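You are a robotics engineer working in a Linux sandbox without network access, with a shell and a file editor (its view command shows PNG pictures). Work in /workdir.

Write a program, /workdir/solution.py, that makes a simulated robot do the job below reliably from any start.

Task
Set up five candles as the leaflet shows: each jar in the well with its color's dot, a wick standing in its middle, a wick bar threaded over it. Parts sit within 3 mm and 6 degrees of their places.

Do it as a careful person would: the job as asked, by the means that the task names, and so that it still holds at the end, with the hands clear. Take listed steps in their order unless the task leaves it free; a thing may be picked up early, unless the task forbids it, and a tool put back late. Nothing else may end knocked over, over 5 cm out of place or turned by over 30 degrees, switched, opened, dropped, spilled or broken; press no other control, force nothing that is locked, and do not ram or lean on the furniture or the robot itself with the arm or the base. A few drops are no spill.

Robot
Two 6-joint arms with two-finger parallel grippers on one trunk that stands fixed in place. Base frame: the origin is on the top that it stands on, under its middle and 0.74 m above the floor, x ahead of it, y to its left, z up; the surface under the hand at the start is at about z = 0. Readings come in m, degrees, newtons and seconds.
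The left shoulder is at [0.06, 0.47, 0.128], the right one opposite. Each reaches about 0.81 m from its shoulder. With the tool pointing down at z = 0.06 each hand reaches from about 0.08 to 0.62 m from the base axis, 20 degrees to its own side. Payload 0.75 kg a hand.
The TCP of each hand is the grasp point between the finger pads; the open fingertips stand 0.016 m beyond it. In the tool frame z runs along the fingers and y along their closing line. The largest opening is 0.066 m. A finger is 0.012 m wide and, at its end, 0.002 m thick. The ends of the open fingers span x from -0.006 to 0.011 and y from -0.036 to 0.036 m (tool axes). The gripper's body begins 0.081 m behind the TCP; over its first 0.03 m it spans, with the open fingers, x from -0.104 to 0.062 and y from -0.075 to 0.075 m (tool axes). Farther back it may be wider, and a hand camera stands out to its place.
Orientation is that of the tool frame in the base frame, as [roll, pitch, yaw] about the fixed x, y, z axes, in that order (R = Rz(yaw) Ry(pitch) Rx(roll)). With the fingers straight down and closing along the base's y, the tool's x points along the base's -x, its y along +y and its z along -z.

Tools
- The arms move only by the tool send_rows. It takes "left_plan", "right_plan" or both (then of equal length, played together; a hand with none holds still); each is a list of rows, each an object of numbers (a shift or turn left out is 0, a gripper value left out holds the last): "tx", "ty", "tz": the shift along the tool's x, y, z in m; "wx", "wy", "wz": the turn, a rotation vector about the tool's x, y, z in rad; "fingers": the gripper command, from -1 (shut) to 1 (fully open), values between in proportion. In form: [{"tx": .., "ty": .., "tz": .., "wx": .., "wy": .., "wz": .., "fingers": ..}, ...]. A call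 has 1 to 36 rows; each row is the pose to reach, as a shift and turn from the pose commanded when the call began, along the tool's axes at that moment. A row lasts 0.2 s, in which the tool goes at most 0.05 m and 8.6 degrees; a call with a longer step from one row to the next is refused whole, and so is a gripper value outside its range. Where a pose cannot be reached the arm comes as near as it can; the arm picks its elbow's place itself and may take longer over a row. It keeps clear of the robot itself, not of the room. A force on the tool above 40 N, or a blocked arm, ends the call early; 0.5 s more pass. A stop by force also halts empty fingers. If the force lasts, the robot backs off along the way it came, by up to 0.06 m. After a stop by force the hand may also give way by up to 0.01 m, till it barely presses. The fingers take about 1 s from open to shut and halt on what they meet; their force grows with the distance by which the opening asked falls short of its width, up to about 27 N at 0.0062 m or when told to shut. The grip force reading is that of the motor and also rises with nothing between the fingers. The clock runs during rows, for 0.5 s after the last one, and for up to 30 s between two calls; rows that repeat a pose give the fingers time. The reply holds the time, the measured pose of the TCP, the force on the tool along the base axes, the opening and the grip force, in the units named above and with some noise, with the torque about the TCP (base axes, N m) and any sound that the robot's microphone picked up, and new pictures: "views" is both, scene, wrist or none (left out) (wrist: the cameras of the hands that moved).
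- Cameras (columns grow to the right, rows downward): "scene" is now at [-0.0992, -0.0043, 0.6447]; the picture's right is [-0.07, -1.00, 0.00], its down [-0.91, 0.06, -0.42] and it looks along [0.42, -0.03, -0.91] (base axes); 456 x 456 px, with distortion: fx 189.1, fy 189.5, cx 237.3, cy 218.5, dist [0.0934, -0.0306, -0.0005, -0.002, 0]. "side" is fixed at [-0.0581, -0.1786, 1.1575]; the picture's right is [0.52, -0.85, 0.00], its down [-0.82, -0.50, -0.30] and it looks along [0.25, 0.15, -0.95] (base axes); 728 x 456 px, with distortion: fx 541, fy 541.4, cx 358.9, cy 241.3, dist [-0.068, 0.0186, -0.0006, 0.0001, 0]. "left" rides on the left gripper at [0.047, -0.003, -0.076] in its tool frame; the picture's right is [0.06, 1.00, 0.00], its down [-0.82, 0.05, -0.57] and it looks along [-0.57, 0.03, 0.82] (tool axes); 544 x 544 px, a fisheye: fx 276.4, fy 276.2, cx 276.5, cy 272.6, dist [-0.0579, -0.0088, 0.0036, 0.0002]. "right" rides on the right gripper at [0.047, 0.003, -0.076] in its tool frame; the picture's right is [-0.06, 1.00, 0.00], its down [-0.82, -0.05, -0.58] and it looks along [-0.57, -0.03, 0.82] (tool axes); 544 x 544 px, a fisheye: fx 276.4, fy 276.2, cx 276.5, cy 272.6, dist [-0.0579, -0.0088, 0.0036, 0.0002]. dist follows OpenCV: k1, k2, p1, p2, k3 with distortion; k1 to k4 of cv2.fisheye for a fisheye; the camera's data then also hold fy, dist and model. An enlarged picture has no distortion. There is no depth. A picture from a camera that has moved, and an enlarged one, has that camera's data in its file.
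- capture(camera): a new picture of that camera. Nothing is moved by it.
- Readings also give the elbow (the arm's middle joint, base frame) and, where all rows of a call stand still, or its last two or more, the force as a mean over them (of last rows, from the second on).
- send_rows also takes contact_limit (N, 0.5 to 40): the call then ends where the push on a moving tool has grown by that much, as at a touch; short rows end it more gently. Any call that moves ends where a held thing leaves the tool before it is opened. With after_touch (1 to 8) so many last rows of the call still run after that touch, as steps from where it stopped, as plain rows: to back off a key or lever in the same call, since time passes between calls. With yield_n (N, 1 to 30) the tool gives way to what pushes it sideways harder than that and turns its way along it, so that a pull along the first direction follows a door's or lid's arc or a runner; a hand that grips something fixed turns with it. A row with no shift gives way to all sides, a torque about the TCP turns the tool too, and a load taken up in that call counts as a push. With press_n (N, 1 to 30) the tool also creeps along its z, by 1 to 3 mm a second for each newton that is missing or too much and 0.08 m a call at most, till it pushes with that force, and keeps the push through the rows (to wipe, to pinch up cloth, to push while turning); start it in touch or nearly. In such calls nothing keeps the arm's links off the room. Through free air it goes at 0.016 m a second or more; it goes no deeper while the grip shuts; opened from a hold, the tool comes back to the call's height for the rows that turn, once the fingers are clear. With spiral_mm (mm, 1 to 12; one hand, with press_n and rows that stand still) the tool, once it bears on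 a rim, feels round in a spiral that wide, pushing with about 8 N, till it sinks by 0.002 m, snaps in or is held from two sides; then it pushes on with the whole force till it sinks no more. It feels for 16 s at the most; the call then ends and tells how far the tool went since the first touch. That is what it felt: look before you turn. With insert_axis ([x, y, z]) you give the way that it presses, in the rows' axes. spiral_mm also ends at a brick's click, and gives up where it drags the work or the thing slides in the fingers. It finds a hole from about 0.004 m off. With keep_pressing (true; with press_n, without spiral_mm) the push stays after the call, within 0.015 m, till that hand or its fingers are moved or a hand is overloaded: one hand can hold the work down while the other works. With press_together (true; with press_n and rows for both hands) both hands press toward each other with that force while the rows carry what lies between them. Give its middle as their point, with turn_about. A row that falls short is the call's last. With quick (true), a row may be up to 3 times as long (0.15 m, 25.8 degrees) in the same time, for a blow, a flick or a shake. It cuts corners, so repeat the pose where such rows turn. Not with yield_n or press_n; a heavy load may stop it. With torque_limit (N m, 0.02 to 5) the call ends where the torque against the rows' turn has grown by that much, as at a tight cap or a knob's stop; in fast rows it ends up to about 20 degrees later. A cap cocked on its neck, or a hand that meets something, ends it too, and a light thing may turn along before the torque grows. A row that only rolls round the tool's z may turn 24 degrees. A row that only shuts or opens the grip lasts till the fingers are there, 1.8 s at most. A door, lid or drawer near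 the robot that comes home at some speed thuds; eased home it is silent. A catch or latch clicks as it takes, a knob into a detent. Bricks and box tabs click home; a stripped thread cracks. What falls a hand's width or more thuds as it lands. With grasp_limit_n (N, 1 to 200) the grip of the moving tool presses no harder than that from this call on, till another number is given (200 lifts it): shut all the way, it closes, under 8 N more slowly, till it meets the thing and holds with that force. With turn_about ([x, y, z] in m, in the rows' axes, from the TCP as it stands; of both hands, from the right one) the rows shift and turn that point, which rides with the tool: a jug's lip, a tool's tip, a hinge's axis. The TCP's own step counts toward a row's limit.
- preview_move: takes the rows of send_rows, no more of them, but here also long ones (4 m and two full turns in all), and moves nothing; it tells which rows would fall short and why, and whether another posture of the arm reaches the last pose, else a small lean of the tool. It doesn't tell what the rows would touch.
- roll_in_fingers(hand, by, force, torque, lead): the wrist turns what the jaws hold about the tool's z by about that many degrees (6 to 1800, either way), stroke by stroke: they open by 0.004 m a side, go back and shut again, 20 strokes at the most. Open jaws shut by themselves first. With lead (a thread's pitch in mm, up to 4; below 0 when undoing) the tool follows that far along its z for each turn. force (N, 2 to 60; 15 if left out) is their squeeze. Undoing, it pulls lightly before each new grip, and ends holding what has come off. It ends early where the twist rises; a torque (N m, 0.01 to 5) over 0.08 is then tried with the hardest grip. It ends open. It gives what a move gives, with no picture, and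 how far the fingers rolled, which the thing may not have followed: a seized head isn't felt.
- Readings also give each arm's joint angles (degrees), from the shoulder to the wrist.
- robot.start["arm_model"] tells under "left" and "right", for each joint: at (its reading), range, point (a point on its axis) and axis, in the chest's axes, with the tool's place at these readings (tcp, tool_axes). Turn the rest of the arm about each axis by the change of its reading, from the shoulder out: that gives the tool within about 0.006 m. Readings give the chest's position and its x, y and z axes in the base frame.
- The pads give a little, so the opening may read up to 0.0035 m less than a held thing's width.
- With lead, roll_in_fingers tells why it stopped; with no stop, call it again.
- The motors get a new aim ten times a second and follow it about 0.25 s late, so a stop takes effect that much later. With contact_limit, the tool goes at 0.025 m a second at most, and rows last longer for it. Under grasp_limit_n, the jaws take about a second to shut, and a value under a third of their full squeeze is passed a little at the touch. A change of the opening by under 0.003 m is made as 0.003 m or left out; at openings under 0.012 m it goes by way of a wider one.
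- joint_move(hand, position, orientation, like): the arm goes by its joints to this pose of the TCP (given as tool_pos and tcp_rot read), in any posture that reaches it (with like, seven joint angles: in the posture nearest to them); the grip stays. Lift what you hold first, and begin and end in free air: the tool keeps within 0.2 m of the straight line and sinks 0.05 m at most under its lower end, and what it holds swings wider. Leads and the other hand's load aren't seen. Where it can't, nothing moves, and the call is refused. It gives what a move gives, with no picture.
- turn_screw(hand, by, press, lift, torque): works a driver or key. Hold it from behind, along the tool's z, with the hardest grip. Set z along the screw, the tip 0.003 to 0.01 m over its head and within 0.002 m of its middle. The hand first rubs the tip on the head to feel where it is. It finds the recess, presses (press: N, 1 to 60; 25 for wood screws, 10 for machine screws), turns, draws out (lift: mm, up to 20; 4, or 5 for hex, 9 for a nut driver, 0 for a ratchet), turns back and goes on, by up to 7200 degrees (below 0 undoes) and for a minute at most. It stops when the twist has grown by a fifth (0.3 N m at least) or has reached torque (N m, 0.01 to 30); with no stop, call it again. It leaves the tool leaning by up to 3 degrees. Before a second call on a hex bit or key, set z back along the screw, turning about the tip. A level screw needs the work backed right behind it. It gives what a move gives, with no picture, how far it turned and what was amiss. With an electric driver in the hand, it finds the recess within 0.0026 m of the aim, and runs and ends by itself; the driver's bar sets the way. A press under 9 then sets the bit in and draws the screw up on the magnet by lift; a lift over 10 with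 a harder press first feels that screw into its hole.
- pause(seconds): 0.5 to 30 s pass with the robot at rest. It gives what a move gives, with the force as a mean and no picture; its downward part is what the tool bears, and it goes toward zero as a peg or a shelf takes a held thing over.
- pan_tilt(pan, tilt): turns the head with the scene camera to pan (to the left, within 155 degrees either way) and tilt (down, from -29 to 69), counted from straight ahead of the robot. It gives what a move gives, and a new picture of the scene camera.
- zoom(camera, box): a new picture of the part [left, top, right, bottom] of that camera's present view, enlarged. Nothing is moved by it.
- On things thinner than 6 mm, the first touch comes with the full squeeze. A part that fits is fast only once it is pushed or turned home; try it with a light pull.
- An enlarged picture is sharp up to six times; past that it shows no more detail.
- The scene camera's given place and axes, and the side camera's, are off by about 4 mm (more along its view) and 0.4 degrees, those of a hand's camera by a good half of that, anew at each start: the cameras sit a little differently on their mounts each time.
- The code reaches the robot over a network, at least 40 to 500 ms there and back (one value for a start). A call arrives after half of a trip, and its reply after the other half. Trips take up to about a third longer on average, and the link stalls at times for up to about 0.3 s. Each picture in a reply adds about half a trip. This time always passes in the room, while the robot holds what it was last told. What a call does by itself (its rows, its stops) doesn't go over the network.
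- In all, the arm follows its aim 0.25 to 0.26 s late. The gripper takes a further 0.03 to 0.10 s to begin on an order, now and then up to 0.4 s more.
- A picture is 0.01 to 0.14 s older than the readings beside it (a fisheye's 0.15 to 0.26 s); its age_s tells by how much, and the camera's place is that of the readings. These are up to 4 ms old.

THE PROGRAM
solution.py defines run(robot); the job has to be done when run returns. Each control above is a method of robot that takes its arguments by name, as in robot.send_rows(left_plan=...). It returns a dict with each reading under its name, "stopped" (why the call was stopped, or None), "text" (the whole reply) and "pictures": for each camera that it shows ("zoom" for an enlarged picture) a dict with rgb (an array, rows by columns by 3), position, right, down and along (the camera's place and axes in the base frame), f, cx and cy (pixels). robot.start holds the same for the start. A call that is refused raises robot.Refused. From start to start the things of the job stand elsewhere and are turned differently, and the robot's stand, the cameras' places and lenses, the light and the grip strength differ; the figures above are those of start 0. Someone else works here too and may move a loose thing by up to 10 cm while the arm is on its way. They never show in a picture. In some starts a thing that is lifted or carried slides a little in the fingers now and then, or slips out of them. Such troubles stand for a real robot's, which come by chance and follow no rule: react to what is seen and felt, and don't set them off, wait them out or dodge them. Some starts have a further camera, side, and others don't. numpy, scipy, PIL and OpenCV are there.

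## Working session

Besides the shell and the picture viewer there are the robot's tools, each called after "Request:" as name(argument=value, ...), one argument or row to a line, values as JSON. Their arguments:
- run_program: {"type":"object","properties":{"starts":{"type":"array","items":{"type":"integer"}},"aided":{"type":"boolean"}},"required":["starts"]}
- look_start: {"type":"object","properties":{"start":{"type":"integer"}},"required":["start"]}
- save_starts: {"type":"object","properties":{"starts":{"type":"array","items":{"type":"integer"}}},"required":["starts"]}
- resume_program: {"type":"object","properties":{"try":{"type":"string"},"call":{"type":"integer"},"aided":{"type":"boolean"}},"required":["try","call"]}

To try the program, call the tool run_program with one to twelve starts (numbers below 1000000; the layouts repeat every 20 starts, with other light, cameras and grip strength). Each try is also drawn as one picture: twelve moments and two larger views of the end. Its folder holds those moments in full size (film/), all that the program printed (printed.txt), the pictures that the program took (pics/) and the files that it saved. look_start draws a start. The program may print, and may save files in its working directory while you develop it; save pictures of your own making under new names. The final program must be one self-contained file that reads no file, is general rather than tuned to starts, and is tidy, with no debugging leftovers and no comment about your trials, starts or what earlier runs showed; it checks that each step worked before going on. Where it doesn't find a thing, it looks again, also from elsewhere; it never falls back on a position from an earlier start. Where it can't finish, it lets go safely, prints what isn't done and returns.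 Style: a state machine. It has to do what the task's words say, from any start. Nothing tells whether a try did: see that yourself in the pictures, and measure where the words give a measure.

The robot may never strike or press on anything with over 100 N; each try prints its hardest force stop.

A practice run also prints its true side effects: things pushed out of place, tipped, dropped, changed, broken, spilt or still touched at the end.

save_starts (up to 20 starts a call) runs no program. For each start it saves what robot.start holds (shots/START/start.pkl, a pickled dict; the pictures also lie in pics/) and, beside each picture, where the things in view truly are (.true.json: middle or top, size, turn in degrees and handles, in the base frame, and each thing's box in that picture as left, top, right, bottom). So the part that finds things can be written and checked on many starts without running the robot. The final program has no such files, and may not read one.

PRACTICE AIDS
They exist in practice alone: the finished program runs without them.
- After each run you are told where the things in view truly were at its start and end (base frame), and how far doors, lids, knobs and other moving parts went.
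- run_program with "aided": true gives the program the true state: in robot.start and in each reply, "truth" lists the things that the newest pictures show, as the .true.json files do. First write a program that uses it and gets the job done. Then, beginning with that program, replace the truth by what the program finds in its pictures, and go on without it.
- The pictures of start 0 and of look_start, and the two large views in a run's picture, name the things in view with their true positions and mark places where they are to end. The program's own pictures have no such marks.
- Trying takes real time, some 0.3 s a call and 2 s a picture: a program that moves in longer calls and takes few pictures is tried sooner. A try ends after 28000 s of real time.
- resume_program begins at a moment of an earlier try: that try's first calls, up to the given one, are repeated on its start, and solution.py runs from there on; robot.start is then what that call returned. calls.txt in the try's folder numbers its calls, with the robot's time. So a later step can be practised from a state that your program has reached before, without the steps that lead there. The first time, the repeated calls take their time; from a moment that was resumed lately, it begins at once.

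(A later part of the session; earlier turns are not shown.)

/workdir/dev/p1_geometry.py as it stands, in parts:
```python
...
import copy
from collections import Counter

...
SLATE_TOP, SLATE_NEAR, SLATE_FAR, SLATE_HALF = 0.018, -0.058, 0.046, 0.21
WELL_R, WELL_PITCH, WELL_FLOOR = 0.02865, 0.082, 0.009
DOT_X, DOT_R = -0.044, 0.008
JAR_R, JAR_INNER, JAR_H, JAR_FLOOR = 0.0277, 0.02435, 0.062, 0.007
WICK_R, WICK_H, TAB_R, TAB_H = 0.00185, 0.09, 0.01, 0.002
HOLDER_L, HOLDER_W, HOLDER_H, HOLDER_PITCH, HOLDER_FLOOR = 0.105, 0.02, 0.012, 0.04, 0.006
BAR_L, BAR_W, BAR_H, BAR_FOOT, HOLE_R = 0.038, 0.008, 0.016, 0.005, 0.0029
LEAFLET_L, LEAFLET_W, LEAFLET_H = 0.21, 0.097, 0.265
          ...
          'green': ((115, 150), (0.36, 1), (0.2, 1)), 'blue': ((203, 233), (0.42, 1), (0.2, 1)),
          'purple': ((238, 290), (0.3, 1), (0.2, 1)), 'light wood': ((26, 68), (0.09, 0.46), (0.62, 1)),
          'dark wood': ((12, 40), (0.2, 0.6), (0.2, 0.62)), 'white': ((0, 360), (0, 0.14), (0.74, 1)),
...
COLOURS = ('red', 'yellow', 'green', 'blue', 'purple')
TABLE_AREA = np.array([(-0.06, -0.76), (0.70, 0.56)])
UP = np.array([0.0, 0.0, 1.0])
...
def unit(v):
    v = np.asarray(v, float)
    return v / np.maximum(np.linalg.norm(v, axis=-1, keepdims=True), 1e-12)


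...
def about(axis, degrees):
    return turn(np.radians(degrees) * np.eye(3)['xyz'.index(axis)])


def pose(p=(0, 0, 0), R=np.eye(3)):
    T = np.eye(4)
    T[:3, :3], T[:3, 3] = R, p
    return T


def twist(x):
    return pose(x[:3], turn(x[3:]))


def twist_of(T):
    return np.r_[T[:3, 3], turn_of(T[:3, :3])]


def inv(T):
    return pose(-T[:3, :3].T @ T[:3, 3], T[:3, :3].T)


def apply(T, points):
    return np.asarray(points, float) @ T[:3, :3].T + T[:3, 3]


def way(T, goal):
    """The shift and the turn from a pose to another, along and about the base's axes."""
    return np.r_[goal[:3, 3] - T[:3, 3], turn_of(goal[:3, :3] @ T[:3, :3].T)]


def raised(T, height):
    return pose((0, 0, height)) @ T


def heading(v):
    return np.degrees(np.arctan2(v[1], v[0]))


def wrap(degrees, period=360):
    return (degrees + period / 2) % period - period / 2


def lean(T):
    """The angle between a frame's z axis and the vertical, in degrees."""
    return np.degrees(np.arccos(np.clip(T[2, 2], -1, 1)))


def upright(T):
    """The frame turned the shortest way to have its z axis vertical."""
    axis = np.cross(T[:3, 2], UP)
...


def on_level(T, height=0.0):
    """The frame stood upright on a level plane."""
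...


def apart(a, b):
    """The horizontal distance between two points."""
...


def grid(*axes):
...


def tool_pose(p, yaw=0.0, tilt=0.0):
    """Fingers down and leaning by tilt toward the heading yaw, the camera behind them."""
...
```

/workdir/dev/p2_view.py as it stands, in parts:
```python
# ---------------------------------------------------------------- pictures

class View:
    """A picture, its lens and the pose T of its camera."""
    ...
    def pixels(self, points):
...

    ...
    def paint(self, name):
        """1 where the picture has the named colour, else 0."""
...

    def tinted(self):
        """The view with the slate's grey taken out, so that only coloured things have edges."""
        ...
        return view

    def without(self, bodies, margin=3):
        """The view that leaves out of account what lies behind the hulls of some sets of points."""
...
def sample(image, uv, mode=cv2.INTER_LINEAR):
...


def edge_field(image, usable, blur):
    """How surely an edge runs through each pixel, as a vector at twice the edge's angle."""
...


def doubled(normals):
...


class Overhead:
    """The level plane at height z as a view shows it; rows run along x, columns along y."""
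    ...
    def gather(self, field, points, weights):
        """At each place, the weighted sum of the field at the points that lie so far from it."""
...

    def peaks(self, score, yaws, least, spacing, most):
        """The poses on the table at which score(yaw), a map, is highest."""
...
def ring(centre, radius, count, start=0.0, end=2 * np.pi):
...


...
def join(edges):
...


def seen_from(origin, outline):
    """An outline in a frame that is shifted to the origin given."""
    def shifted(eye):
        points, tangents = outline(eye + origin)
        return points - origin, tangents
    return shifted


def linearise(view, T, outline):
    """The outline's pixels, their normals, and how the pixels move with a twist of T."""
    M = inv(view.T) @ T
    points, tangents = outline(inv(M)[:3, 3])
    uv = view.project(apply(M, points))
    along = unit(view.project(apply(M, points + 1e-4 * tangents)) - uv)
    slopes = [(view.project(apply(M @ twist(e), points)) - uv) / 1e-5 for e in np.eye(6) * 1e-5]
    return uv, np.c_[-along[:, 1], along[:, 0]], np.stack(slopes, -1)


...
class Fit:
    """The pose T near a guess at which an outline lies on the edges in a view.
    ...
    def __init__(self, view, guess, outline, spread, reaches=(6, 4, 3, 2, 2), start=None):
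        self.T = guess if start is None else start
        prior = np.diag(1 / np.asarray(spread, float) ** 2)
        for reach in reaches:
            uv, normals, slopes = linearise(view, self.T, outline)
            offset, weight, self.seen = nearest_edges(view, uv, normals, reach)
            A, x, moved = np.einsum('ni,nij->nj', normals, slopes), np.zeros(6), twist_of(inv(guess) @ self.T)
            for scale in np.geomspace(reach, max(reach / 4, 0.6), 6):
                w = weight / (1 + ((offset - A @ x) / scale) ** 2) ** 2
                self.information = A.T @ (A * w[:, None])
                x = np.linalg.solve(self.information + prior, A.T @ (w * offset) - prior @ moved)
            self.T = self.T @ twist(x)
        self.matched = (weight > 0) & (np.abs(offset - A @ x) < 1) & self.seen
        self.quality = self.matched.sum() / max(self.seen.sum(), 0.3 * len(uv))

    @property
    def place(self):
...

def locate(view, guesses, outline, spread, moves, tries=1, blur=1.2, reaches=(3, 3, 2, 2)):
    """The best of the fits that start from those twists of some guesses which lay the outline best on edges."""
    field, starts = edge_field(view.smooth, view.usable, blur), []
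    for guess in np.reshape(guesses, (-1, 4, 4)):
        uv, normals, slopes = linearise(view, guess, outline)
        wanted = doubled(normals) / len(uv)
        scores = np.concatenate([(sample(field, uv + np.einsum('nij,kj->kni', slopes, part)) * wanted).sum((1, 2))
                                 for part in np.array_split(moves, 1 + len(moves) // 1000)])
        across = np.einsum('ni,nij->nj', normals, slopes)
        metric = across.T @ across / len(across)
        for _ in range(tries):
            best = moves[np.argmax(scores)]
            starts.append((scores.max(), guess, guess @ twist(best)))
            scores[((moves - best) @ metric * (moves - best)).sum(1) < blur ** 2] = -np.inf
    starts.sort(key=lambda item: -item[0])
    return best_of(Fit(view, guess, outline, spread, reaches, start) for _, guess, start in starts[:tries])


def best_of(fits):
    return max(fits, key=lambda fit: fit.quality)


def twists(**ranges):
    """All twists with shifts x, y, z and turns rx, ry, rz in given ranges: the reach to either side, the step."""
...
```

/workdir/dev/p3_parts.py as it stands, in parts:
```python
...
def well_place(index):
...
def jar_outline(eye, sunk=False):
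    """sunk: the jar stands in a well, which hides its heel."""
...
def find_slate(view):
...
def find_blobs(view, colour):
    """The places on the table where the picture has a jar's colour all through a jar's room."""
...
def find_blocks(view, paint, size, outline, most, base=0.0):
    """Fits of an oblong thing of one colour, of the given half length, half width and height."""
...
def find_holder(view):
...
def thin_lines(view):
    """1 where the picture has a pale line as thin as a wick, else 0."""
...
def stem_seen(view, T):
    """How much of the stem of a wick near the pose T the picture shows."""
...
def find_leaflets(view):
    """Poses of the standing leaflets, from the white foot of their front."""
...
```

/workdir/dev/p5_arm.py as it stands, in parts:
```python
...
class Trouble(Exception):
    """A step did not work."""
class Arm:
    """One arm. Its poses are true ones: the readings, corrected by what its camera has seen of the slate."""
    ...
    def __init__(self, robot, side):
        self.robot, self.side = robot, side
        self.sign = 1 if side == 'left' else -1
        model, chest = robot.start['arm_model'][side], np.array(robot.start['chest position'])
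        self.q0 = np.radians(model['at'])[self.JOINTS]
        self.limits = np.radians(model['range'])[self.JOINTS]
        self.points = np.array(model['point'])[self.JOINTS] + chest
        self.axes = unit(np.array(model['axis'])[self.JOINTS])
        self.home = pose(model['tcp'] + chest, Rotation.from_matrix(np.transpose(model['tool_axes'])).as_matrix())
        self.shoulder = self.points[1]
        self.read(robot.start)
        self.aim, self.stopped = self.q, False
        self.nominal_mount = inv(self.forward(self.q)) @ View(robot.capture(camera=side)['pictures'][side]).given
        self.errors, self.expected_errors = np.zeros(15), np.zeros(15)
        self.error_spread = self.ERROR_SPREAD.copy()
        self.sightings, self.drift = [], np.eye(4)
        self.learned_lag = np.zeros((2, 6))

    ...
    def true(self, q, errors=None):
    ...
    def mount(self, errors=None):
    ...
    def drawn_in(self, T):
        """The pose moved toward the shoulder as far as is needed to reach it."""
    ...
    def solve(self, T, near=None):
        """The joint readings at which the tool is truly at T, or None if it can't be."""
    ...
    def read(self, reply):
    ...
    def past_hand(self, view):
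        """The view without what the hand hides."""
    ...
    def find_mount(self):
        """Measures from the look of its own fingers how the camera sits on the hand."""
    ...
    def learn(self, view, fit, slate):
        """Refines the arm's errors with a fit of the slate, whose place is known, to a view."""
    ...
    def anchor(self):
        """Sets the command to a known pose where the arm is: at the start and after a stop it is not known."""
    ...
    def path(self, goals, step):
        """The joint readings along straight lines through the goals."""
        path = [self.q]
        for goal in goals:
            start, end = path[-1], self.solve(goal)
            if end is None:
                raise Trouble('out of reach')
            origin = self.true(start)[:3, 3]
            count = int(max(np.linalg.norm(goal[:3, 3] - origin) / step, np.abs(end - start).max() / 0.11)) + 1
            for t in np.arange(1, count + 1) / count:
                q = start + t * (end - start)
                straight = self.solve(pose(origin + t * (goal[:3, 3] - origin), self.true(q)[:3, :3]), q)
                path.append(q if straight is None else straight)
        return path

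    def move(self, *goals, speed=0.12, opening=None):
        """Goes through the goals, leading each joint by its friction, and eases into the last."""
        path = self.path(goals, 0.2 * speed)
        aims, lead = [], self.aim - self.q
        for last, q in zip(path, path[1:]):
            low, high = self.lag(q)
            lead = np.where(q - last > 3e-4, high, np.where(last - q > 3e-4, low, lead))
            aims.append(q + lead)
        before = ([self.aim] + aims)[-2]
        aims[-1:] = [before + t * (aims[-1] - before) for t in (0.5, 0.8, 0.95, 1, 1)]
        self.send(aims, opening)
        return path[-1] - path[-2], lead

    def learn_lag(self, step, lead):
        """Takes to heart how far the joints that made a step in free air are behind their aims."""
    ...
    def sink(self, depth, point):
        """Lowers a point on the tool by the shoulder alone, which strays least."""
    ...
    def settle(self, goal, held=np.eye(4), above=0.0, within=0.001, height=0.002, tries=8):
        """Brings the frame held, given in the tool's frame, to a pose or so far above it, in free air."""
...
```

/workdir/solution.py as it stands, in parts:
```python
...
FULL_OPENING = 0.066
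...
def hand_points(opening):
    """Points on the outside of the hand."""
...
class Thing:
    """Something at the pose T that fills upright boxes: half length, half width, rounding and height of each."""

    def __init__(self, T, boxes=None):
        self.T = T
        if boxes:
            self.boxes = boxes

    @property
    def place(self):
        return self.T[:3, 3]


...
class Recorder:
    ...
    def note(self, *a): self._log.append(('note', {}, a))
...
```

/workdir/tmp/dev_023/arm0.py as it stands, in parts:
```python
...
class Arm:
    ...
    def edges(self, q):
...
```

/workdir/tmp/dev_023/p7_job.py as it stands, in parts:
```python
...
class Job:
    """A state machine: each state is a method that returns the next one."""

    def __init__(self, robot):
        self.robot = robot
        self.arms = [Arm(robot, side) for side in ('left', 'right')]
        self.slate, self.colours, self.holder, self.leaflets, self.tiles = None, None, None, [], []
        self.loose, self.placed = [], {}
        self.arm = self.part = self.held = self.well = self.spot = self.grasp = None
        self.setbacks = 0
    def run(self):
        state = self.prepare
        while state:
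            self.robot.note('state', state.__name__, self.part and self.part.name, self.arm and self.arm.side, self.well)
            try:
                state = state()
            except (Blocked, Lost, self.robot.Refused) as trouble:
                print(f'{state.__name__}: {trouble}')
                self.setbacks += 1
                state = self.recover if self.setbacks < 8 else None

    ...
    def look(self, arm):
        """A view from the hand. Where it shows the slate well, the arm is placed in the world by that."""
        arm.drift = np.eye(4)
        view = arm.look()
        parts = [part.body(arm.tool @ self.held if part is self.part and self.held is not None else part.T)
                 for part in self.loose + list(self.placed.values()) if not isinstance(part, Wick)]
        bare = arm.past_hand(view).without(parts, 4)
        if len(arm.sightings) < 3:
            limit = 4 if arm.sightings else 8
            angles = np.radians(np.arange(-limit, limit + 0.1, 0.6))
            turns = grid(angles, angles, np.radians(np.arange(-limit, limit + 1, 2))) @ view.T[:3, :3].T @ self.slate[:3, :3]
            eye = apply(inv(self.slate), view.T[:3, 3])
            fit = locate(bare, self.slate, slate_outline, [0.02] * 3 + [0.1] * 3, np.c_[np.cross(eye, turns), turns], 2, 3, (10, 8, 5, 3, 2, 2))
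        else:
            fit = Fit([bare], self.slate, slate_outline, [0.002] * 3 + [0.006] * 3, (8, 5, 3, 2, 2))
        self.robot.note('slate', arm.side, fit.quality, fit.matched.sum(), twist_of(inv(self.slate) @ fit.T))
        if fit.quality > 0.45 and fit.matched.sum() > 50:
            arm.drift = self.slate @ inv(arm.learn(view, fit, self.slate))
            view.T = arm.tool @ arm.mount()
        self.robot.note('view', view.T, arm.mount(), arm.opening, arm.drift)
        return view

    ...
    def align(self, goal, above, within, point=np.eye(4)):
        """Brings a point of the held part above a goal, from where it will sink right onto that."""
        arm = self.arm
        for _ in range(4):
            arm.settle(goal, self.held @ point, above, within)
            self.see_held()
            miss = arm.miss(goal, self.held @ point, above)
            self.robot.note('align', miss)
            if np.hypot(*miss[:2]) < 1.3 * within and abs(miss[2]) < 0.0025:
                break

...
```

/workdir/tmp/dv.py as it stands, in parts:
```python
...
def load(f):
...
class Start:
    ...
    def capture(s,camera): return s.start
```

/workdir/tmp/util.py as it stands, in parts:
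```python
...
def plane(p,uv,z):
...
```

View /workdir/tmp/a.png

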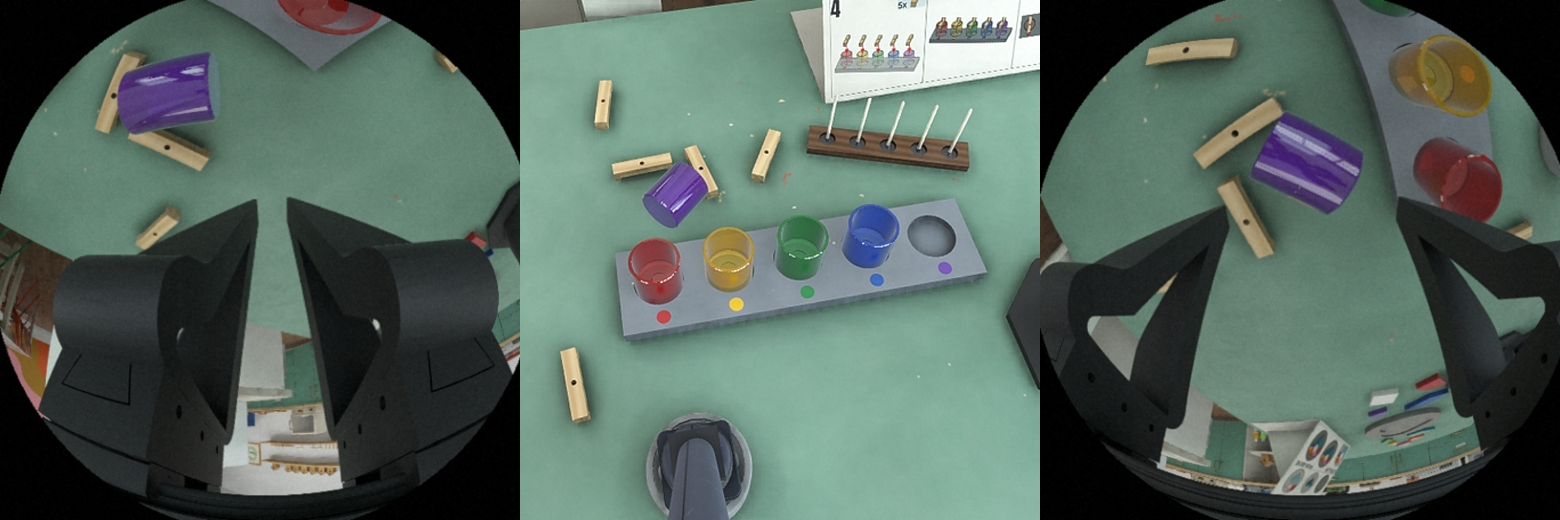

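```bash
cd /workdir && python3 - <<'E'
import json,glob
f=glob.glob('shots/0/pics/*scene.true.json')[0]
d=json.load(open(f)); print(type(d)); 
L=d if isinstance(d,list) else d.get('things',d)
print([t['name'] for t in L]); print(L[0])
E
cat tmp/truth.py tmp/mont.py; grep -n "def find_wick" -A12 tmp/dev_023/p3*.py; grep -n "def find_jars" -A16 tmp/dev_023/p3*.py
```

```text
<class 'dict'>
['red candle jar', 'waxed wick', 'wick bar', 'yellow candle jar', 'waxed wick', 'wick bar', 'green candle jar', 'waxed wick', 'wick bar', 'blue candle jar', 'waxed wick', 'wick bar', 'purple candle jar', 'waxed wick', 'wick bar', 'leaflet']
{'name': 'red candle jar', 'centre': [0.394, -0.389, 0.031], 'size': [0.056, 0.056, 0.062], 'yaw': 82.0, 'tilt': 0, 'foot_top_z': [0.0, 0.062], 'box': [314, 152, 335, 174]}
import json,glob,numpy as np
def truth(i):
    T={}
    for c in ['scene','side','left','right']:
        try: d=json.load(open(f'/workdir/shots/{i}/pics/000_{c}.true.json'))
        except Exception: continue
        for t in d['things']:
            T[(t['name'],tuple(t['centre']) if 'centre' in t else None)]=t
    return list(T.values())
if __name__=='__main__':
    names=set()
    for i in range(20):
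        T=truth(i)
        print('---',i)
        for t in T: names.add((t['name'],tuple(t.get('size',[]))))
        print(' jars',' '.join(f"{t['name'][:3]}({t['centre'][0]:.3f},{t['centre'][1]:.3f})" for t in T if 'jar' in t['name']))
        print(' bars',' '.join(f"({t['centre'][0]:.3f},{t['centre'][1]:.3f},{t['yaw']:.0f})" for t in T if 'bar' in t['name']))
        print(' wick',' '.join(f"({t['centre'][0]:.3f},{t['centre'][1]:.3f})" for t in T if 'waxed' in t['name']))
        print(' oth',[(t['name'],t['centre'],t['yaw']) for t in T if not any(k in t['name'] for k in ['jar','bar','waxed'])])
    print(names)
import cv2,sys,numpy as np
def mont(files,out,cols=4,size=None,label=True):
    ims=[cv2.imread(x) if isinstance(x,str) else x for x in files]
    H=size or max(i.shape[0] for i in ims)
    res=[]
    for f,i in zip(files,ims):
        s=H/max(i.shape[:2]); i=cv2.resize(i,None,fx=s,fy=s,interpolation=cv2.INTER_AREA if s<1 else cv2.INTER_CUBIC)
        c=np.zeros((H,H,3),np.uint8); c[:i.shape[0],:i.shape[1]]=i[:H,:H]
        if label and isinstance(f,str): cv2.putText(c,f.split('/')[-1][:-4],(3,14),0,0.5,(0,0,255),1)
        res.append(c)
    while len(res)%cols: res.append(np.zeros_like(res[0]))
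    cv2.imwrite(out,np.vstack([np.hstack(res[i:i+cols]) for i in range(0,len(res),cols)]))
if __name__=='__main__':
    mont(sys.argv[4:],sys.argv[1],int(sys.argv[2]),int(sys.argv[3]))
135:def find_wick(view, guess, reach=0.008):
136-    return locate(view, guess, wick_outline, [0.01, 0.01, 0.001, 0.02, 0.02, 1e-4], shifts(reach, 0.0005), 3)
137-
138-
139-def find_leaflets(view):
140-    """Poses of the standing leaflets, from the white foot of their front."""
141-    plane = Overhead(view, 0, 0.004)
142-    white, table = plane.take(view.paint('white')), plane.take(view.paint('table'))
143-    along, ends = np.arange(-LEAFLET_L, LEAFLET_L, 0.002), np.r_[-0.24:-0.218:0.002, 0.22:0.242:0.002]
144-    strips = [(white, grid([0.004, 0.008], along, [0]), 0.5), (table, grid([-0.012, -0.008], along, [0]), 0.5),
145-              (white, grid([0.004, 0.008], ends, [0]), -0.2)]
146-
147-    def score(yaw):
92:def find_jars(view, colour, area=TABLE_AREA, base=0.0):
93-    """Fits of upright jars at the places where the picture has their colour all through."""
94-    painted = view.paint(colour) + 0.45 * (view.usable == 0)
95-    planes = [Overhead(view, base + z, 0.002, area) for z in (0.004, JAR_H / 2, JAR_H - 0.004)]
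96-    field = np.mean([plane.take(painted) for plane in planes], 0)
97-    disc = grid(*[np.arange(-JAR_R, JAR_R, 0.002)] * 2)
98-    disc = disc[np.hypot(*disc.T) < JAR_R]
99-    fits = []
100-    for guess in planes[0].peaks(lambda yaw: planes[0].gather(field, disc, 1 / len(disc)), [0], 0.55, 0.05, 3):
101-        fits.append(locate(view, raised(guess, base), jar_outline, [0.01, 0.01, 0.002, 0.004, 0.004, 1e-4], shifts(0.018, 0.001), 3, 1.5))
102-    return fits
103-
104-
105-def find_blocks(view, paint, size, outline, most, area=TABLE_AREA, base=0.0):
106-    """Fits of an oblong thing of one colour, of the given half length, half width and height."""
107-    length, width, height = size
108-    plane = Overhead(view, base + 0.7 * height, 0.002, area)
```

```bash
cd /workdir/dev && python3 - <<'E'
import re
s=open('p1_geometry.py').read()
s=s.replace("from collections import Counter","from collections import Counter, namedtuple")
open('p1_geometry.py','w').write(s)
s=open('p2_view.py').read()
a=s.index("def seen_from"); b=s.index("def linearise")
s=s[:a]+'''def mounted(M, outline):
    """The outline of a thing in a frame in which it has the pose M."""
    def moved(eye):
        points, tangents = outline(apply(inv(M), eye))
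        return apply(M, points), tangents @ M[:3, :3].T
    return moved


'''+s[b:]
s=s.replace('''        self.quality = self.matched.sum() / max(self.seen.sum(), 0.3 * len(uv))
''','''        self.quality = self.matched.sum() / max(self.seen.sum(), 0.3 * len(uv))
        self.merit = self.matched.sum() - (self.seen & ~self.matched).sum()
''')
s=s.replace("return max(fits, key=lambda fit: fit.quality)","return max(fits, key=lambda fit: fit.merit)")
a=s.index("def locate"); b=s.index("def best_of")
s=s[:a]+'''def locate(view, guess, outline, spread, moves, tries=1, blur=1.2, reaches=(3, 3, 2, 2)):
    """The best of the fits that start from those twists of a guess which lay the outline best on edges."""
    field, (uv, normals, slopes) = view.edges(blur), linearise(view, guess, outline)
    wanted = doubled(normals) / len(uv)
    scores = np.concatenate([(sample(field, uv + np.einsum('nij,kj->kni', slopes, part)) * wanted).sum((1, 2))
                             for part in np.array_split(moves, 1 + len(moves) // 1000)])
    across = np.einsum('ni,nij->nj', normals, slopes)
    metric, fits = across.T @ across / len(across), []
    for _ in range(tries):
        best = moves[np.argmax(scores)]
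        fits.append(Fit(view, guess, outline, spread, reaches, guess @ twist(best)))
        scores[((moves - best) @ metric * (moves - best)).sum(1) < blur ** 2] = -np.inf
    return best_of(fits)


'''+s[b:]
s=s.replace("view.edges(blur)","edge_field(view.smooth, view.usable, blur)")
open('p2_view.py','w').write(s)
s=open('p3_parts.py').read()
a=s.index("def find_leaflets")
s=s[:a]+'''def find_stems(view):
    """The feet of pale stems that stand on the table, and the middles and headings of those that lie on it."""
    lines, planes = thin_lines(view), [Overhead(view, z, 0.0015) for z in np.arange(0.006, WICK_H, 0.01)]
    low, stem = planes[0].take(lines), grid(np.arange(-0.04, 0.04, 0.001), [0], [0])
    standing = planes[0].peaks(lambda yaw: np.mean([plane.take(lines) for plane in planes], 0), [0], 0.7, 0.02, 12)
    lying = planes[0].peaks(lambda yaw: planes[0].gather(low, stem @ about('z', yaw).T, 1 / len(stem)),
                            range(0, 180, 3), 0.7, 0.04, 12)
    return standing, lying


'''+s[a:]
open('p3_parts.py','w').write(s)
E
cat > p6_things.py <<'E'
# ---------------------------------------------------------------- the things on the table

PAD = np.array([0.002, 0, 0.008])
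SLATE_BOXES = [((SLATE_FAR - SLATE_NEAR) / 2, SLATE_HALF, 0, SLATE_TOP)]
HOLDER_BOXES = [(HOLDER_L, HOLDER_W, 0, HOLDER_H)]
LEAFLET_BOXES = [(LEAFLET_W * (1 - k / 12), LEAFLET_L, 0.004, LEAFLET_H * (k + 1) / 12) for k in range(12)]
POLE_BOXES = [(0, 0, 0.055, 0.03), (0, 0, 0.04, 1)]
ARM_BASE_BOXES = [(0, 0, 0.115, 0.03), (0, 0, 0.075, 0.16)]


class Thing:
    """Something at the pose T that fills upright boxes: half length, half width, rounding and height of each."""

    def __init__(self, T, boxes):
        self.T, self.boxes = T, boxes

    @property
    def place(self):
        return self.T[:3, 3]

    def blocks(self):
        """For each box its middle, its direction, its size and its top."""
        return [(*self.place[:2], *unit(self.T[:2, 0]), *box[:3], self.place[2] + box[3]) for box in self.boxes]


class Part(Thing):
    """A part of a candle. Its frame has the origin in the middle of its foot.

    It is gripped at grip_height by fingers that come from the distance clear and keep hover off the table.
    In a candle its foot is at the height seat, and it is free to move sideways from the height entry on.
    """

    turns, tilts, rolls, hover = range(0, 360, 15), (0, 10, 20, 30), (0,), 0.002

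    def __init__(self, T=np.eye(4)):
        self.T = T

    @property
    def lying(self):
        return lean(self.T) > 45

    @property
    def body(self):
        return apply(self.T, self.points)

    def middle(self, T):
        return apply(T, self.height / 2 * UP)

    def blocks(self):
        if lean(self.T) < 3:
            return super().blocks()
        middle, size, angle = cv2.minAreaRect(self.body[:, :2].astype(np.float32))
        return [(*middle, *about('z', angle)[:2, 0], *np.divide(size, 2), 0, self.body[:, 2].max())]

    def resting(self, middle, yaw=0.0, tilt=0.0, base=0.0):
        """The pose on a level base, with the middle over a place and the top leaning toward the heading yaw."""
        R = about('z', yaw) @ about('y', tilt)
        return pose((*(middle - self.height / 2 * R[:, 2])[:2], base - (self.points @ R[2]).min()), R)

    def grips(self, lying):
        """Each grip's tilt and roll, and the tool's pose in the part's frame."""
        tilts = [side * tilt for tilt in (45, 55, 70, 90, 110) for side in (1, -1)] if lying else self.tilts
        return [(tilt, roll, pose(self.grip_height * UP, about('x', roll)) @ tool_pose((0, 0, 0), 0, tilt) @ pose(-PAD))
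                for roll in self.rolls for tilt in tilts]

    def between_pads(self, held):
        """The pose in the tool's frame into which the shutting fingers bring the part."""
        axis, gripped = unit(held[:3, 2] * (1, 0, 1)), apply(held, self.grip_height * UP) * (1, 0, 1)
        return pose(gripped - self.grip_height * axis, np.column_stack([np.cross((0, 1, 0), axis), (0, 1, 0), axis]))

    def fit_in(self, view, frame, guess, *search):
        """A fit of the part near a guess, with the search told in the axes of some other frame."""
        M = inv(frame) @ guess
        fit = locate(view, frame, mounted(M, self.outline(guess)), *search)
        fit.T = fit.T @ M
        return fit

    def fit(self, view, guess, reach=0.012, tries=3):
        """A fit of the part, as it rests on something, within reach of a guess."""
        frame = pose((*self.middle(guess)[:2], apply(guess, self.points)[:, 2].min()))
        play = 0.1 if 3 < lean(guess) < 80 else 0.012
        return self.fit_in(view, frame, guess, [0.01, 0.01, 0.002, play, play, 0.1],
                           twists(x=(reach, 0.0008), y=(reach, 0.0008)), tries, 1.2, (4, 3, 2, 2))

    def fit_held(self, view, guess):
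        """A fit of the part between the pads, where it can slide and swing."""
        frame = guess @ pose(self.grip_height * UP)
        stayed = self.fit_in(view, frame, guess, self.play, twists(), 1, 1.2, (3, 2, 2))
        slides = twists(x=(self.play[0] * 4 / 3, self.play[0] / 3), z=(0.009, 0.0005), ry=(0.12, 0.015))
        slid = self.fit_in(view, frame, guess, self.play, slides - (0, 0, 0.003, 0, 0, 0), 6)
        return slid if slid.quality > stayed.quality + 0.03 else stayed

    def sits(self, fit, seat):
        """Whether a fit shows the part on its seat."""
        twisted = abs(wrap(heading(fit.T[:3, 0]) - heading(seat[:3, 0]), 180)) if len(self.turns) == 2 else 0
        return (fit.quality > self.good and max(lean(fit.T), twisted) < 4
                and np.linalg.norm(fit.T[:3, 3] + self.height * fit.T[:3, 2] - seat[:3, 3] - self.height * UP) < 0.003)


class Jar(Part):
    boxes, height, flat = [(0, 0, JAR_R, JAR_H)], JAR_H, 90
    points = np.vstack([ring(z * UP, radius, 16)[0]
                        for z, radius in ((0, JAR_R / 2), (0, JAR_R), (JAR_H / 2, JAR_R), (JAR_H, JAR_R))])
    width, opening, grip_height, clear = 2 * JAR_R, FULL_OPENING, 0.044, 0.04
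    seat, entry = WELL_FLOOR, SLATE_TOP + 0.02
    play, good = [0.003, 0.001, 0.003, 0.01, 0.04, 1e-4], 0.5

    def __init__(self, colour):
        super().__init__()
        self.colour, self.name = colour, colour + ' jar'

    def outline(self, T):
        return lambda eye: jar_outline(eye, sunk=abs(T[2, 3] - WELL_FLOOR) < 0.001 and lean(T) < 3)

    def fit_held(self, view, guess):
        return super().fit_held(view.tinted(), guess)


class Wick(Part):
    name, threaded = 'wick', False
    boxes, height, flat = [(0, 0, TAB_R, TAB_H), (0, 0, 0.005, WICK_H)], WICK_H, 95
    points = np.vstack([ring((0, 0, 0), TAB_R, 12)[0]] + [ring(z * UP, WICK_R, 4)[0] for z in np.linspace(0, WICK_H, 7)])
    width, opening, grip_height, clear, hover = 2 * WICK_R, 0.024, WICK_H - 0.014, 0.032, 0.0
    seat, entry = WELL_FLOOR + JAR_FLOOR, WELL_FLOOR + JAR_H + 0.015
    play, good = [0.0004, 0.001, 0.003, 0.02, 0.05, 1e-4], 0.7

    def outline(self, T):
        return wick_outline


class Bar(Part):
    name = 'bar'
    boxes, height = [(BAR_L, BAR_W, 0, BAR_H)], BAR_H
    points = grid(np.linspace(-BAR_L, BAR_L, 9), [-BAR_W, BAR_W], [0, BAR_H])
    turns, tilts, rolls = (0, 180), (0, 10, 20, 28, 35), (0, 11, -11, 18, -18)
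    width, opening, grip_height, clear = 2 * BAR_W, 0.036, 0.0125, 0.025
    seat, entry = WELL_FLOOR + JAR_H - BAR_FOOT, WELL_FLOOR + JAR_FLOOR + WICK_H + 0.012
    play, good = [0.003, 0.001, 0.002, 0.03, 0.05, 0.03], 0.75

    def outline(self, T):
        return bar_outline


STAGES = (Jar, Wick, Bar)


class Table:
    """What is known of the things on the table."""

    def __init__(self, arms, slate, colours):
        self.slate, self.colours = slate, colours
        self.plate = Thing(slate @ pose(((SLATE_NEAR + SLATE_FAR) / 2, 0, 0)), SLATE_BOXES)
        self.fixtures = [self.plate, Thing(pose(), POLE_BOXES)]
        self.fixtures += [Thing(pose(arm.shoulder * (1, 1, 0)), ARM_BASE_BOXES) for arm in arms]
        self.holders, self.leaflets, self.loose, self.placed = [], [], [], {}
        self.bare, self.doubts = None, []

    @property
    def parts(self):
        return self.loose + list(self.placed.values())

    @property
    def things(self):
        return self.fixtures + self.holders + self.leaflets + self.parts

    def seat(self, kind, well):
        return self.slate @ pose((0, well_place(well)[1], kind.seat))

    def nearest_well(self, place):
        return min(range(5), key=lambda well: apart(place, self.seat(Jar, well)[:3, 3]))

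    def on_slate(self, place):
        x, y, _ = apply(inv(self.plate.T), place)
        return abs(x) < SLATE_BOXES[0][0] and abs(y) < SLATE_HALF

    def is_bare(self, place, radius):
        """Whether nothing but the table's top has been seen around a place."""
        cells = np.rint((np.vstack([place, ring(place, radius, 12)[0]])[:, :2] - TABLE_AREA[0]) / 0.01).astype(int)
        return bool(self.bare[tuple(np.clip(cells, 0, np.subtract(self.bare.shape, 1)).T)].mean() > 0.9)

    def missing(self):
        """One new part for each of those whose place is not known."""
        names = Counter(part.name for part in self.parts)
        return ([Jar(colour) for colour in self.colours if not names[colour + ' jar']]
                + [kind() for kind in (Wick, Bar) for _ in range(5 - names[kind.name])])

    def forget(self, part):
        self.loose = [other for other in self.loose if other is not part]
        self.placed = {task: other for task, other in self.placed.items() if other is not part}

    def vanished(self, view):
        """The loose jars and bars in whose places a view shows the bare table."""
        bare = view.paint('table')
        self.bare = np.maximum(Overhead(view, 0, 0.01).take(bare) > 0.5, False if self.bare is None else self.bare)
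        return [part for part in self.loose if not isinstance(part, Wick)
                and sample(bare, view.pixels(0.5 * (part.body + part.middle(part.T)))).mean() > 0.4]

    def survey(self, views):
        """Takes note of what some views of the whole table show."""
        for view in views:
            for part in self.vanished(view):
                self.forget(part)
        holders = [fit for view in views for fit in find_holder(view) if fit.quality > 0.6]
        if holders:
            self.holders = [Thing(on_level(best_of(holders).T), HOLDER_BOXES)]
        self.leaflets = self.leaflets or [Thing(T, LEAFLET_BOXES) for T in find_leaflets(views[-1])]
        self.discover(views)

    def discover(self, views):
        """Looks for the missing parts in some views: first for standing ones, then for fallen ones."""
        for fallen in (False, True):
            for sought in {part.name: part for part in self.missing()}.values():
                search = {Jar: self.jar_fits, Wick: self.wick_fits, Bar: self.bar_fits}[type(sought)]
                for fit in sorted((fit for view in views for fit in search(view, sought, fallen)), key=lambda fit: -fit.merit):
                    part = next((part for part in self.missing() if part.name == sought.name), None)
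                    if part and fit.quality > part.good and self.is_new(part, fit.T):
                        part.T = fit.T if lean(fit.T) > 3 else upright(fit.T)
                        self.loose.append(part)

    def is_new(self, part, T):
        """Whether a part seen at T is none of the known ones, and was not looked for there in vain before."""
        def near(others):
            return sum(name == part.name and apart(part.middle(T), place) < 0.015 for name, place in others)
        return not near((other.name, other.middle(other.T)) for other in self.parts) and near(self.doubts) < 2

    def jar_fits(self, view, jar, fallen):
        for blob in find_blobs(view, jar.colour):
            middle, eye = jar.middle(blob), view.T[:3, 3]
            for base in (0, WELL_FLOOR, SLATE_TOP):
                place = middle + (eye - middle) * base / (eye - middle)[2]
                in_well = apart(place, self.seat(Jar, self.nearest_well(place))[:3, 3]) < 0.02
                if in_well if base == WELL_FLOOR else self.on_slate(place) == (base > 0):
                    fit = jar.fit(view, jar.resting(place, base=base), 0.018)
                    if fallen:
                        rough = best_of(jar.fit(view, jar.resting(place, yaw, tilt, base), 0.014, 1)
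                                        for yaw in range(0, 360, 15) for tilt in (20, jar.flat))
                        yield best_of([fit, jar.fit(view, rough.T, 0.004)])
                    elif fit.quality > 0.7:
                        yield fit

    def wick_fits(self, view, wick, fallen):
        wells = [well for well in range(5) if (Jar, well) in self.placed and (Wick, well) not in self.placed]
        if not fallen:
            for holder in self.holders:
                for T in (holder.T @ pose((k * HOLDER_PITCH, 0, HOLDER_FLOOR)) for k in range(-2, 3)):
                    if self.is_new(wick, T) and stem_seen(view, T) > 0.6:
                        yield wick.fit(view, T, 0.005)
            yield from (wick.fit(view, self.seat(Wick, well)) for well in wells)
            return
        for well in wells:
            centre = self.seat(Wick, well)[:3, 3]
            rough = best_of(wick.fit(view, wick.resting(centre + about('z', yaw) @ (0.012, 0, 0), yaw, tilt, Wick.seat), 0.008, 1)
                            for yaw in range(0, 360, 20) for tilt in (8, 18, 28))
            yield wick.fit(view, rough.T, 0.003)
        standing, lying = find_stems(view)
        yield from (wick.fit(view, T, 0.006) for T in standing if self.is_new(wick, T))
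        for T in lying:
            base = SLATE_TOP * self.on_slate(T[:3, 3])
            yield best_of(wick.fit(view, wick.resting(T[:3, 3], heading(T[:3, 0]) + yaw, wick.flat, base)) for yaw in (0, 180))

    def bar_fits(self, view, bar, fallen):
        for base in (SLATE_TOP, Bar.seat) if fallen else (0,):
            for fit in find_blocks(view, 'light wood', (BAR_L, BAR_W, BAR_H), bar_outline, 9, base):
                if fit.quality > 0.8 and self.on_slate(fit.place) == fallen:
                    yield fit


E
cat > p7_plan.py <<'E'
# ---------------------------------------------------------------- planning

# An arm takes a part with the tool at the pose grasp in the part's frame, and brings it to the pose goal.
Move = namedtuple('Move', 'cost arm part tilt grasp goal', defaults=[np.inf] + [None] * 5)


def cheapest(moves):
    return min(moves, key=lambda move: move.cost, default=Move())


class Space:
    """The free room among some things."""

    def __init__(self, things):
        self.blocks = np.array([block for thing in things for block in thing.blocks()], np.float32).T

    def gap(self, points):
        """The least distance from the points to any of the things."""
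        x, y, cos, sin, length, width, rounding, top = self.blocks
        px, py, pz = points.T.astype(np.float32)[:, :, None]
        along, across = np.abs((px - x) * cos + (py - y) * sin), np.abs((py - y) * cos - (px - x) * sin)
        aside = np.hypot(np.maximum(along - length, 0), np.maximum(across - width, 0)) - rounding
        return float(np.hypot(np.maximum(aside, 0), np.maximum(pz - top, 0)).min())

    def room(self, arm, T, points):
        """The gap left by the forearm and by points that go with the tool at T."""
        wrist = apply(T, (0, 0, -0.2))
        reach = np.array([0, 0.06, 0.12]) * (arm.stretch(T) > 0.45)
        forearm = wrist + reach[:, None] * unit(arm.shoulder - wrist)
        return min(self.gap(apply(T, points)), self.gap(forearm) - 0.035)

    def hold(self, arm, part, T, rise, grip, limit=np.inf, lifts=(0,)):
        """The cost and the tool's pose of the best way to have the part at T in a grip and to rise from there.

        lifts: by how much the hand may stay higher than the grip asks, so as to keep clear of things.
        """
        points, options, best = hand_points(part.opening), [], (limit, None)
        for angle in part.turns:
            tool = T @ pose(R=about('z', angle)) @ grip
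            heights = apply(tool, points)[:, 2]
            lift, stretch = max(part.hover - heights.min(), 0), max(arm.stretch(tool), arm.stretch(raised(tool, rise)))
            twisted = abs(wrap(heading(-tool[:3, 0]) - heading(tool[:3, 3] - arm.shoulder)))
            if stretch < 0.588 and twisted < 165 and lift < 0.008 and heights[points[:, 2] < -0.05].min() + lift > 0.022:
                effort = (twisted / 100) ** 2 + (max(stretch - 0.53, 0) / 0.04) ** 2 + ((180 - lean(tool)) / 28) ** 2
                options += [(effort + more / 0.001, raised(tool, lift + more)) for more in lifts if lift + more < 0.008]
        for effort, tool in sorted(options, key=lambda option: option[0]):
            if effort >= best[0]:
                break
            room = self.room(arm, tool, points)
            cost = effort + (max(0.022 - room, 0) / 0.008) ** 2
            if room > 0.004 and cost < best[0] and all(arm.solve(raised(tool, z)) is not None for z in (0, rise)):
                best = (cost, tool)
        return best if best[1] is not None else (np.inf, None)

    def route(self, arm, goal, points):
        """Poses that lead to the goal, low and short and clear of things."""
        def room(T):
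            return min(self.room(arm, T, points), apply(T, points)[:, 2].min() + 0.008)

        def spare(T):
            return room(T) + 0.003 - min([0.022] + [there + 0.4 * apart(T[:3, 3], end) for end, there in ends])

        start = arm.tool
        a, b, ends = start[:3, 3], goal[:3, 3], [(T[:3, 3], room(T)) for T in (start, goal)]
        first, last = heading(a - arm.shoulder), heading(b - arm.shoulder)
        vias = [(t, arm.shoulder + about('z', first + t * (last - first)) @ (radius, 0, 0))
                for t in (0.2, 0.5, 0.8) for radius in (0.2, 0.26, 0.33, 0.4, 0.47)]
        options = [(3 * z + (apart(a, b) if via is None else 0.03 + apart(a, via) + apart(via, b)), z, t, via)
                   for z in np.arange(min(a[2], b[2]), max(a[2], b[2], 0.26) + 0.02, 0.02) for t, via in [(0, None)] + vias]
        best = (-0.012, None)
        for _, z, t, via in sorted(options, key=lambda option: option[0]):
            poses = [arm.drawn_in(raised(T, max(z - T[2, 3], 0))) for T in (start, goal)] + [goal]
            if via is not None:
                near = start if t < 0.4 else goal
                R = about('z', heading(via - arm.shoulder) - heading(near[:3, 3] - arm.shoulder)) @ near[:3, :3]
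                poses.insert(1, arm.drawn_in(pose((*via[:2], max(z, a[2] + t * (b[2] - a[2]))), R)))
            if min(map(spare, poses)) > best[0]:
                least = min((spare(arm.true(q)) for q in arm.path(poses, 0.02)), default=-1)
                if least > 0:
                    return poses
                best = max(best, (least, poses), key=lambda item: item[0])
        if best[1] is None:
            raise Trouble('no free way')
        return best[1]


class Planner:
    """Finds out which arm can move a part in which grip."""

    def __init__(self, table, arms, failures):
        self.table, self.arms, self.failures = table, arms, failures

    def space(self, part, T):
        """The room for a hand that has a part at T. With a bar, it may reach into the jar below."""
        return Space(thing for thing in self.table.things if thing is not part and not (
            isinstance(part, Bar) and isinstance(thing, Jar) and apart(thing.place, T[:3, 3]) < JAR_R))

    def rise(self, part, T):
        """How far a part has to be lifted from T to be free."""
        return max(part.entry - T[2, 3], 0.02) if self.table.on_slate(part.middle(T)) else 0.02

    def direct(self, part, start, goal, limit=np.inf):
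        """The cheapest move of a part from one pose to another in one grip, if it costs less than the limit."""
        best, here, there = Move(), self.space(part, start), self.space(part, goal)
        for tilt, roll, grip in part.grips(lean(start) > 45):
            for arm in self.arms:
                cost = abs(roll) / 4 + 3 * self.failures[part.name, arm.side, tilt]
                first, tool = here.hold(arm, part, start, self.rise(part, start), grip, limit - cost, (0, 0.003, 0.006))
                if tool is not None:
                    closed = inv(part.between_pads(inv(tool) @ start))
                    cost += first + there.hold(arm, part, goal, self.rise(part, goal), closed, limit - cost - first)[0]
                    if cost < limit:
                        best, limit = Move(cost, arm, part, tilt, inv(start) @ tool, goal), cost
        return best

    def spots(self, part, near):
        """Upright poses on the bare table where a part may be put down: near a place, and between the arms."""
        space, radius = self.space(part, pose()), max(part.boxes[0][0], part.boxes[0][2])
        places = [(place, space.gap(place[None]) - radius)
                  for place in grid(np.arange(0.1, 0.47, 0.02), np.arange(-0.4, 0.41, 0.02), [0])]
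        places = [(place, min(room, 0.04)) for place, room in places if room > 0.015 and self.table.is_bare(place, radius)]
        chosen = []
        for count, distance in ((4, lambda place: apart(place, near)),
                                (11, lambda place: max(apart(place, arm.shoulder) for arm in self.arms))):
            for place, _ in sorted(places, key=lambda item: distance(item[0]) - 3 * item[1]):
                if len(chosen) < count and all(apart(place, other) > 0.05 for other in chosen):
                    chosen.append(place)
        return [pose(place, about('z', heading(place - arm.shoulder)))
                for place in chosen for arm in self.arms[:1 if len(part.turns) > 2 else 2]]

    def aside(self, part, away_from=None):
        """A move that stands a part on the bare table, or else lays it where it can be stood up."""
        best = Move()
        spots = [spot for spot in self.spots(part, part.place)
                 if away_from is None or apart(spot[:3, 3], away_from.place) > 0.13]
        for spot in spots:
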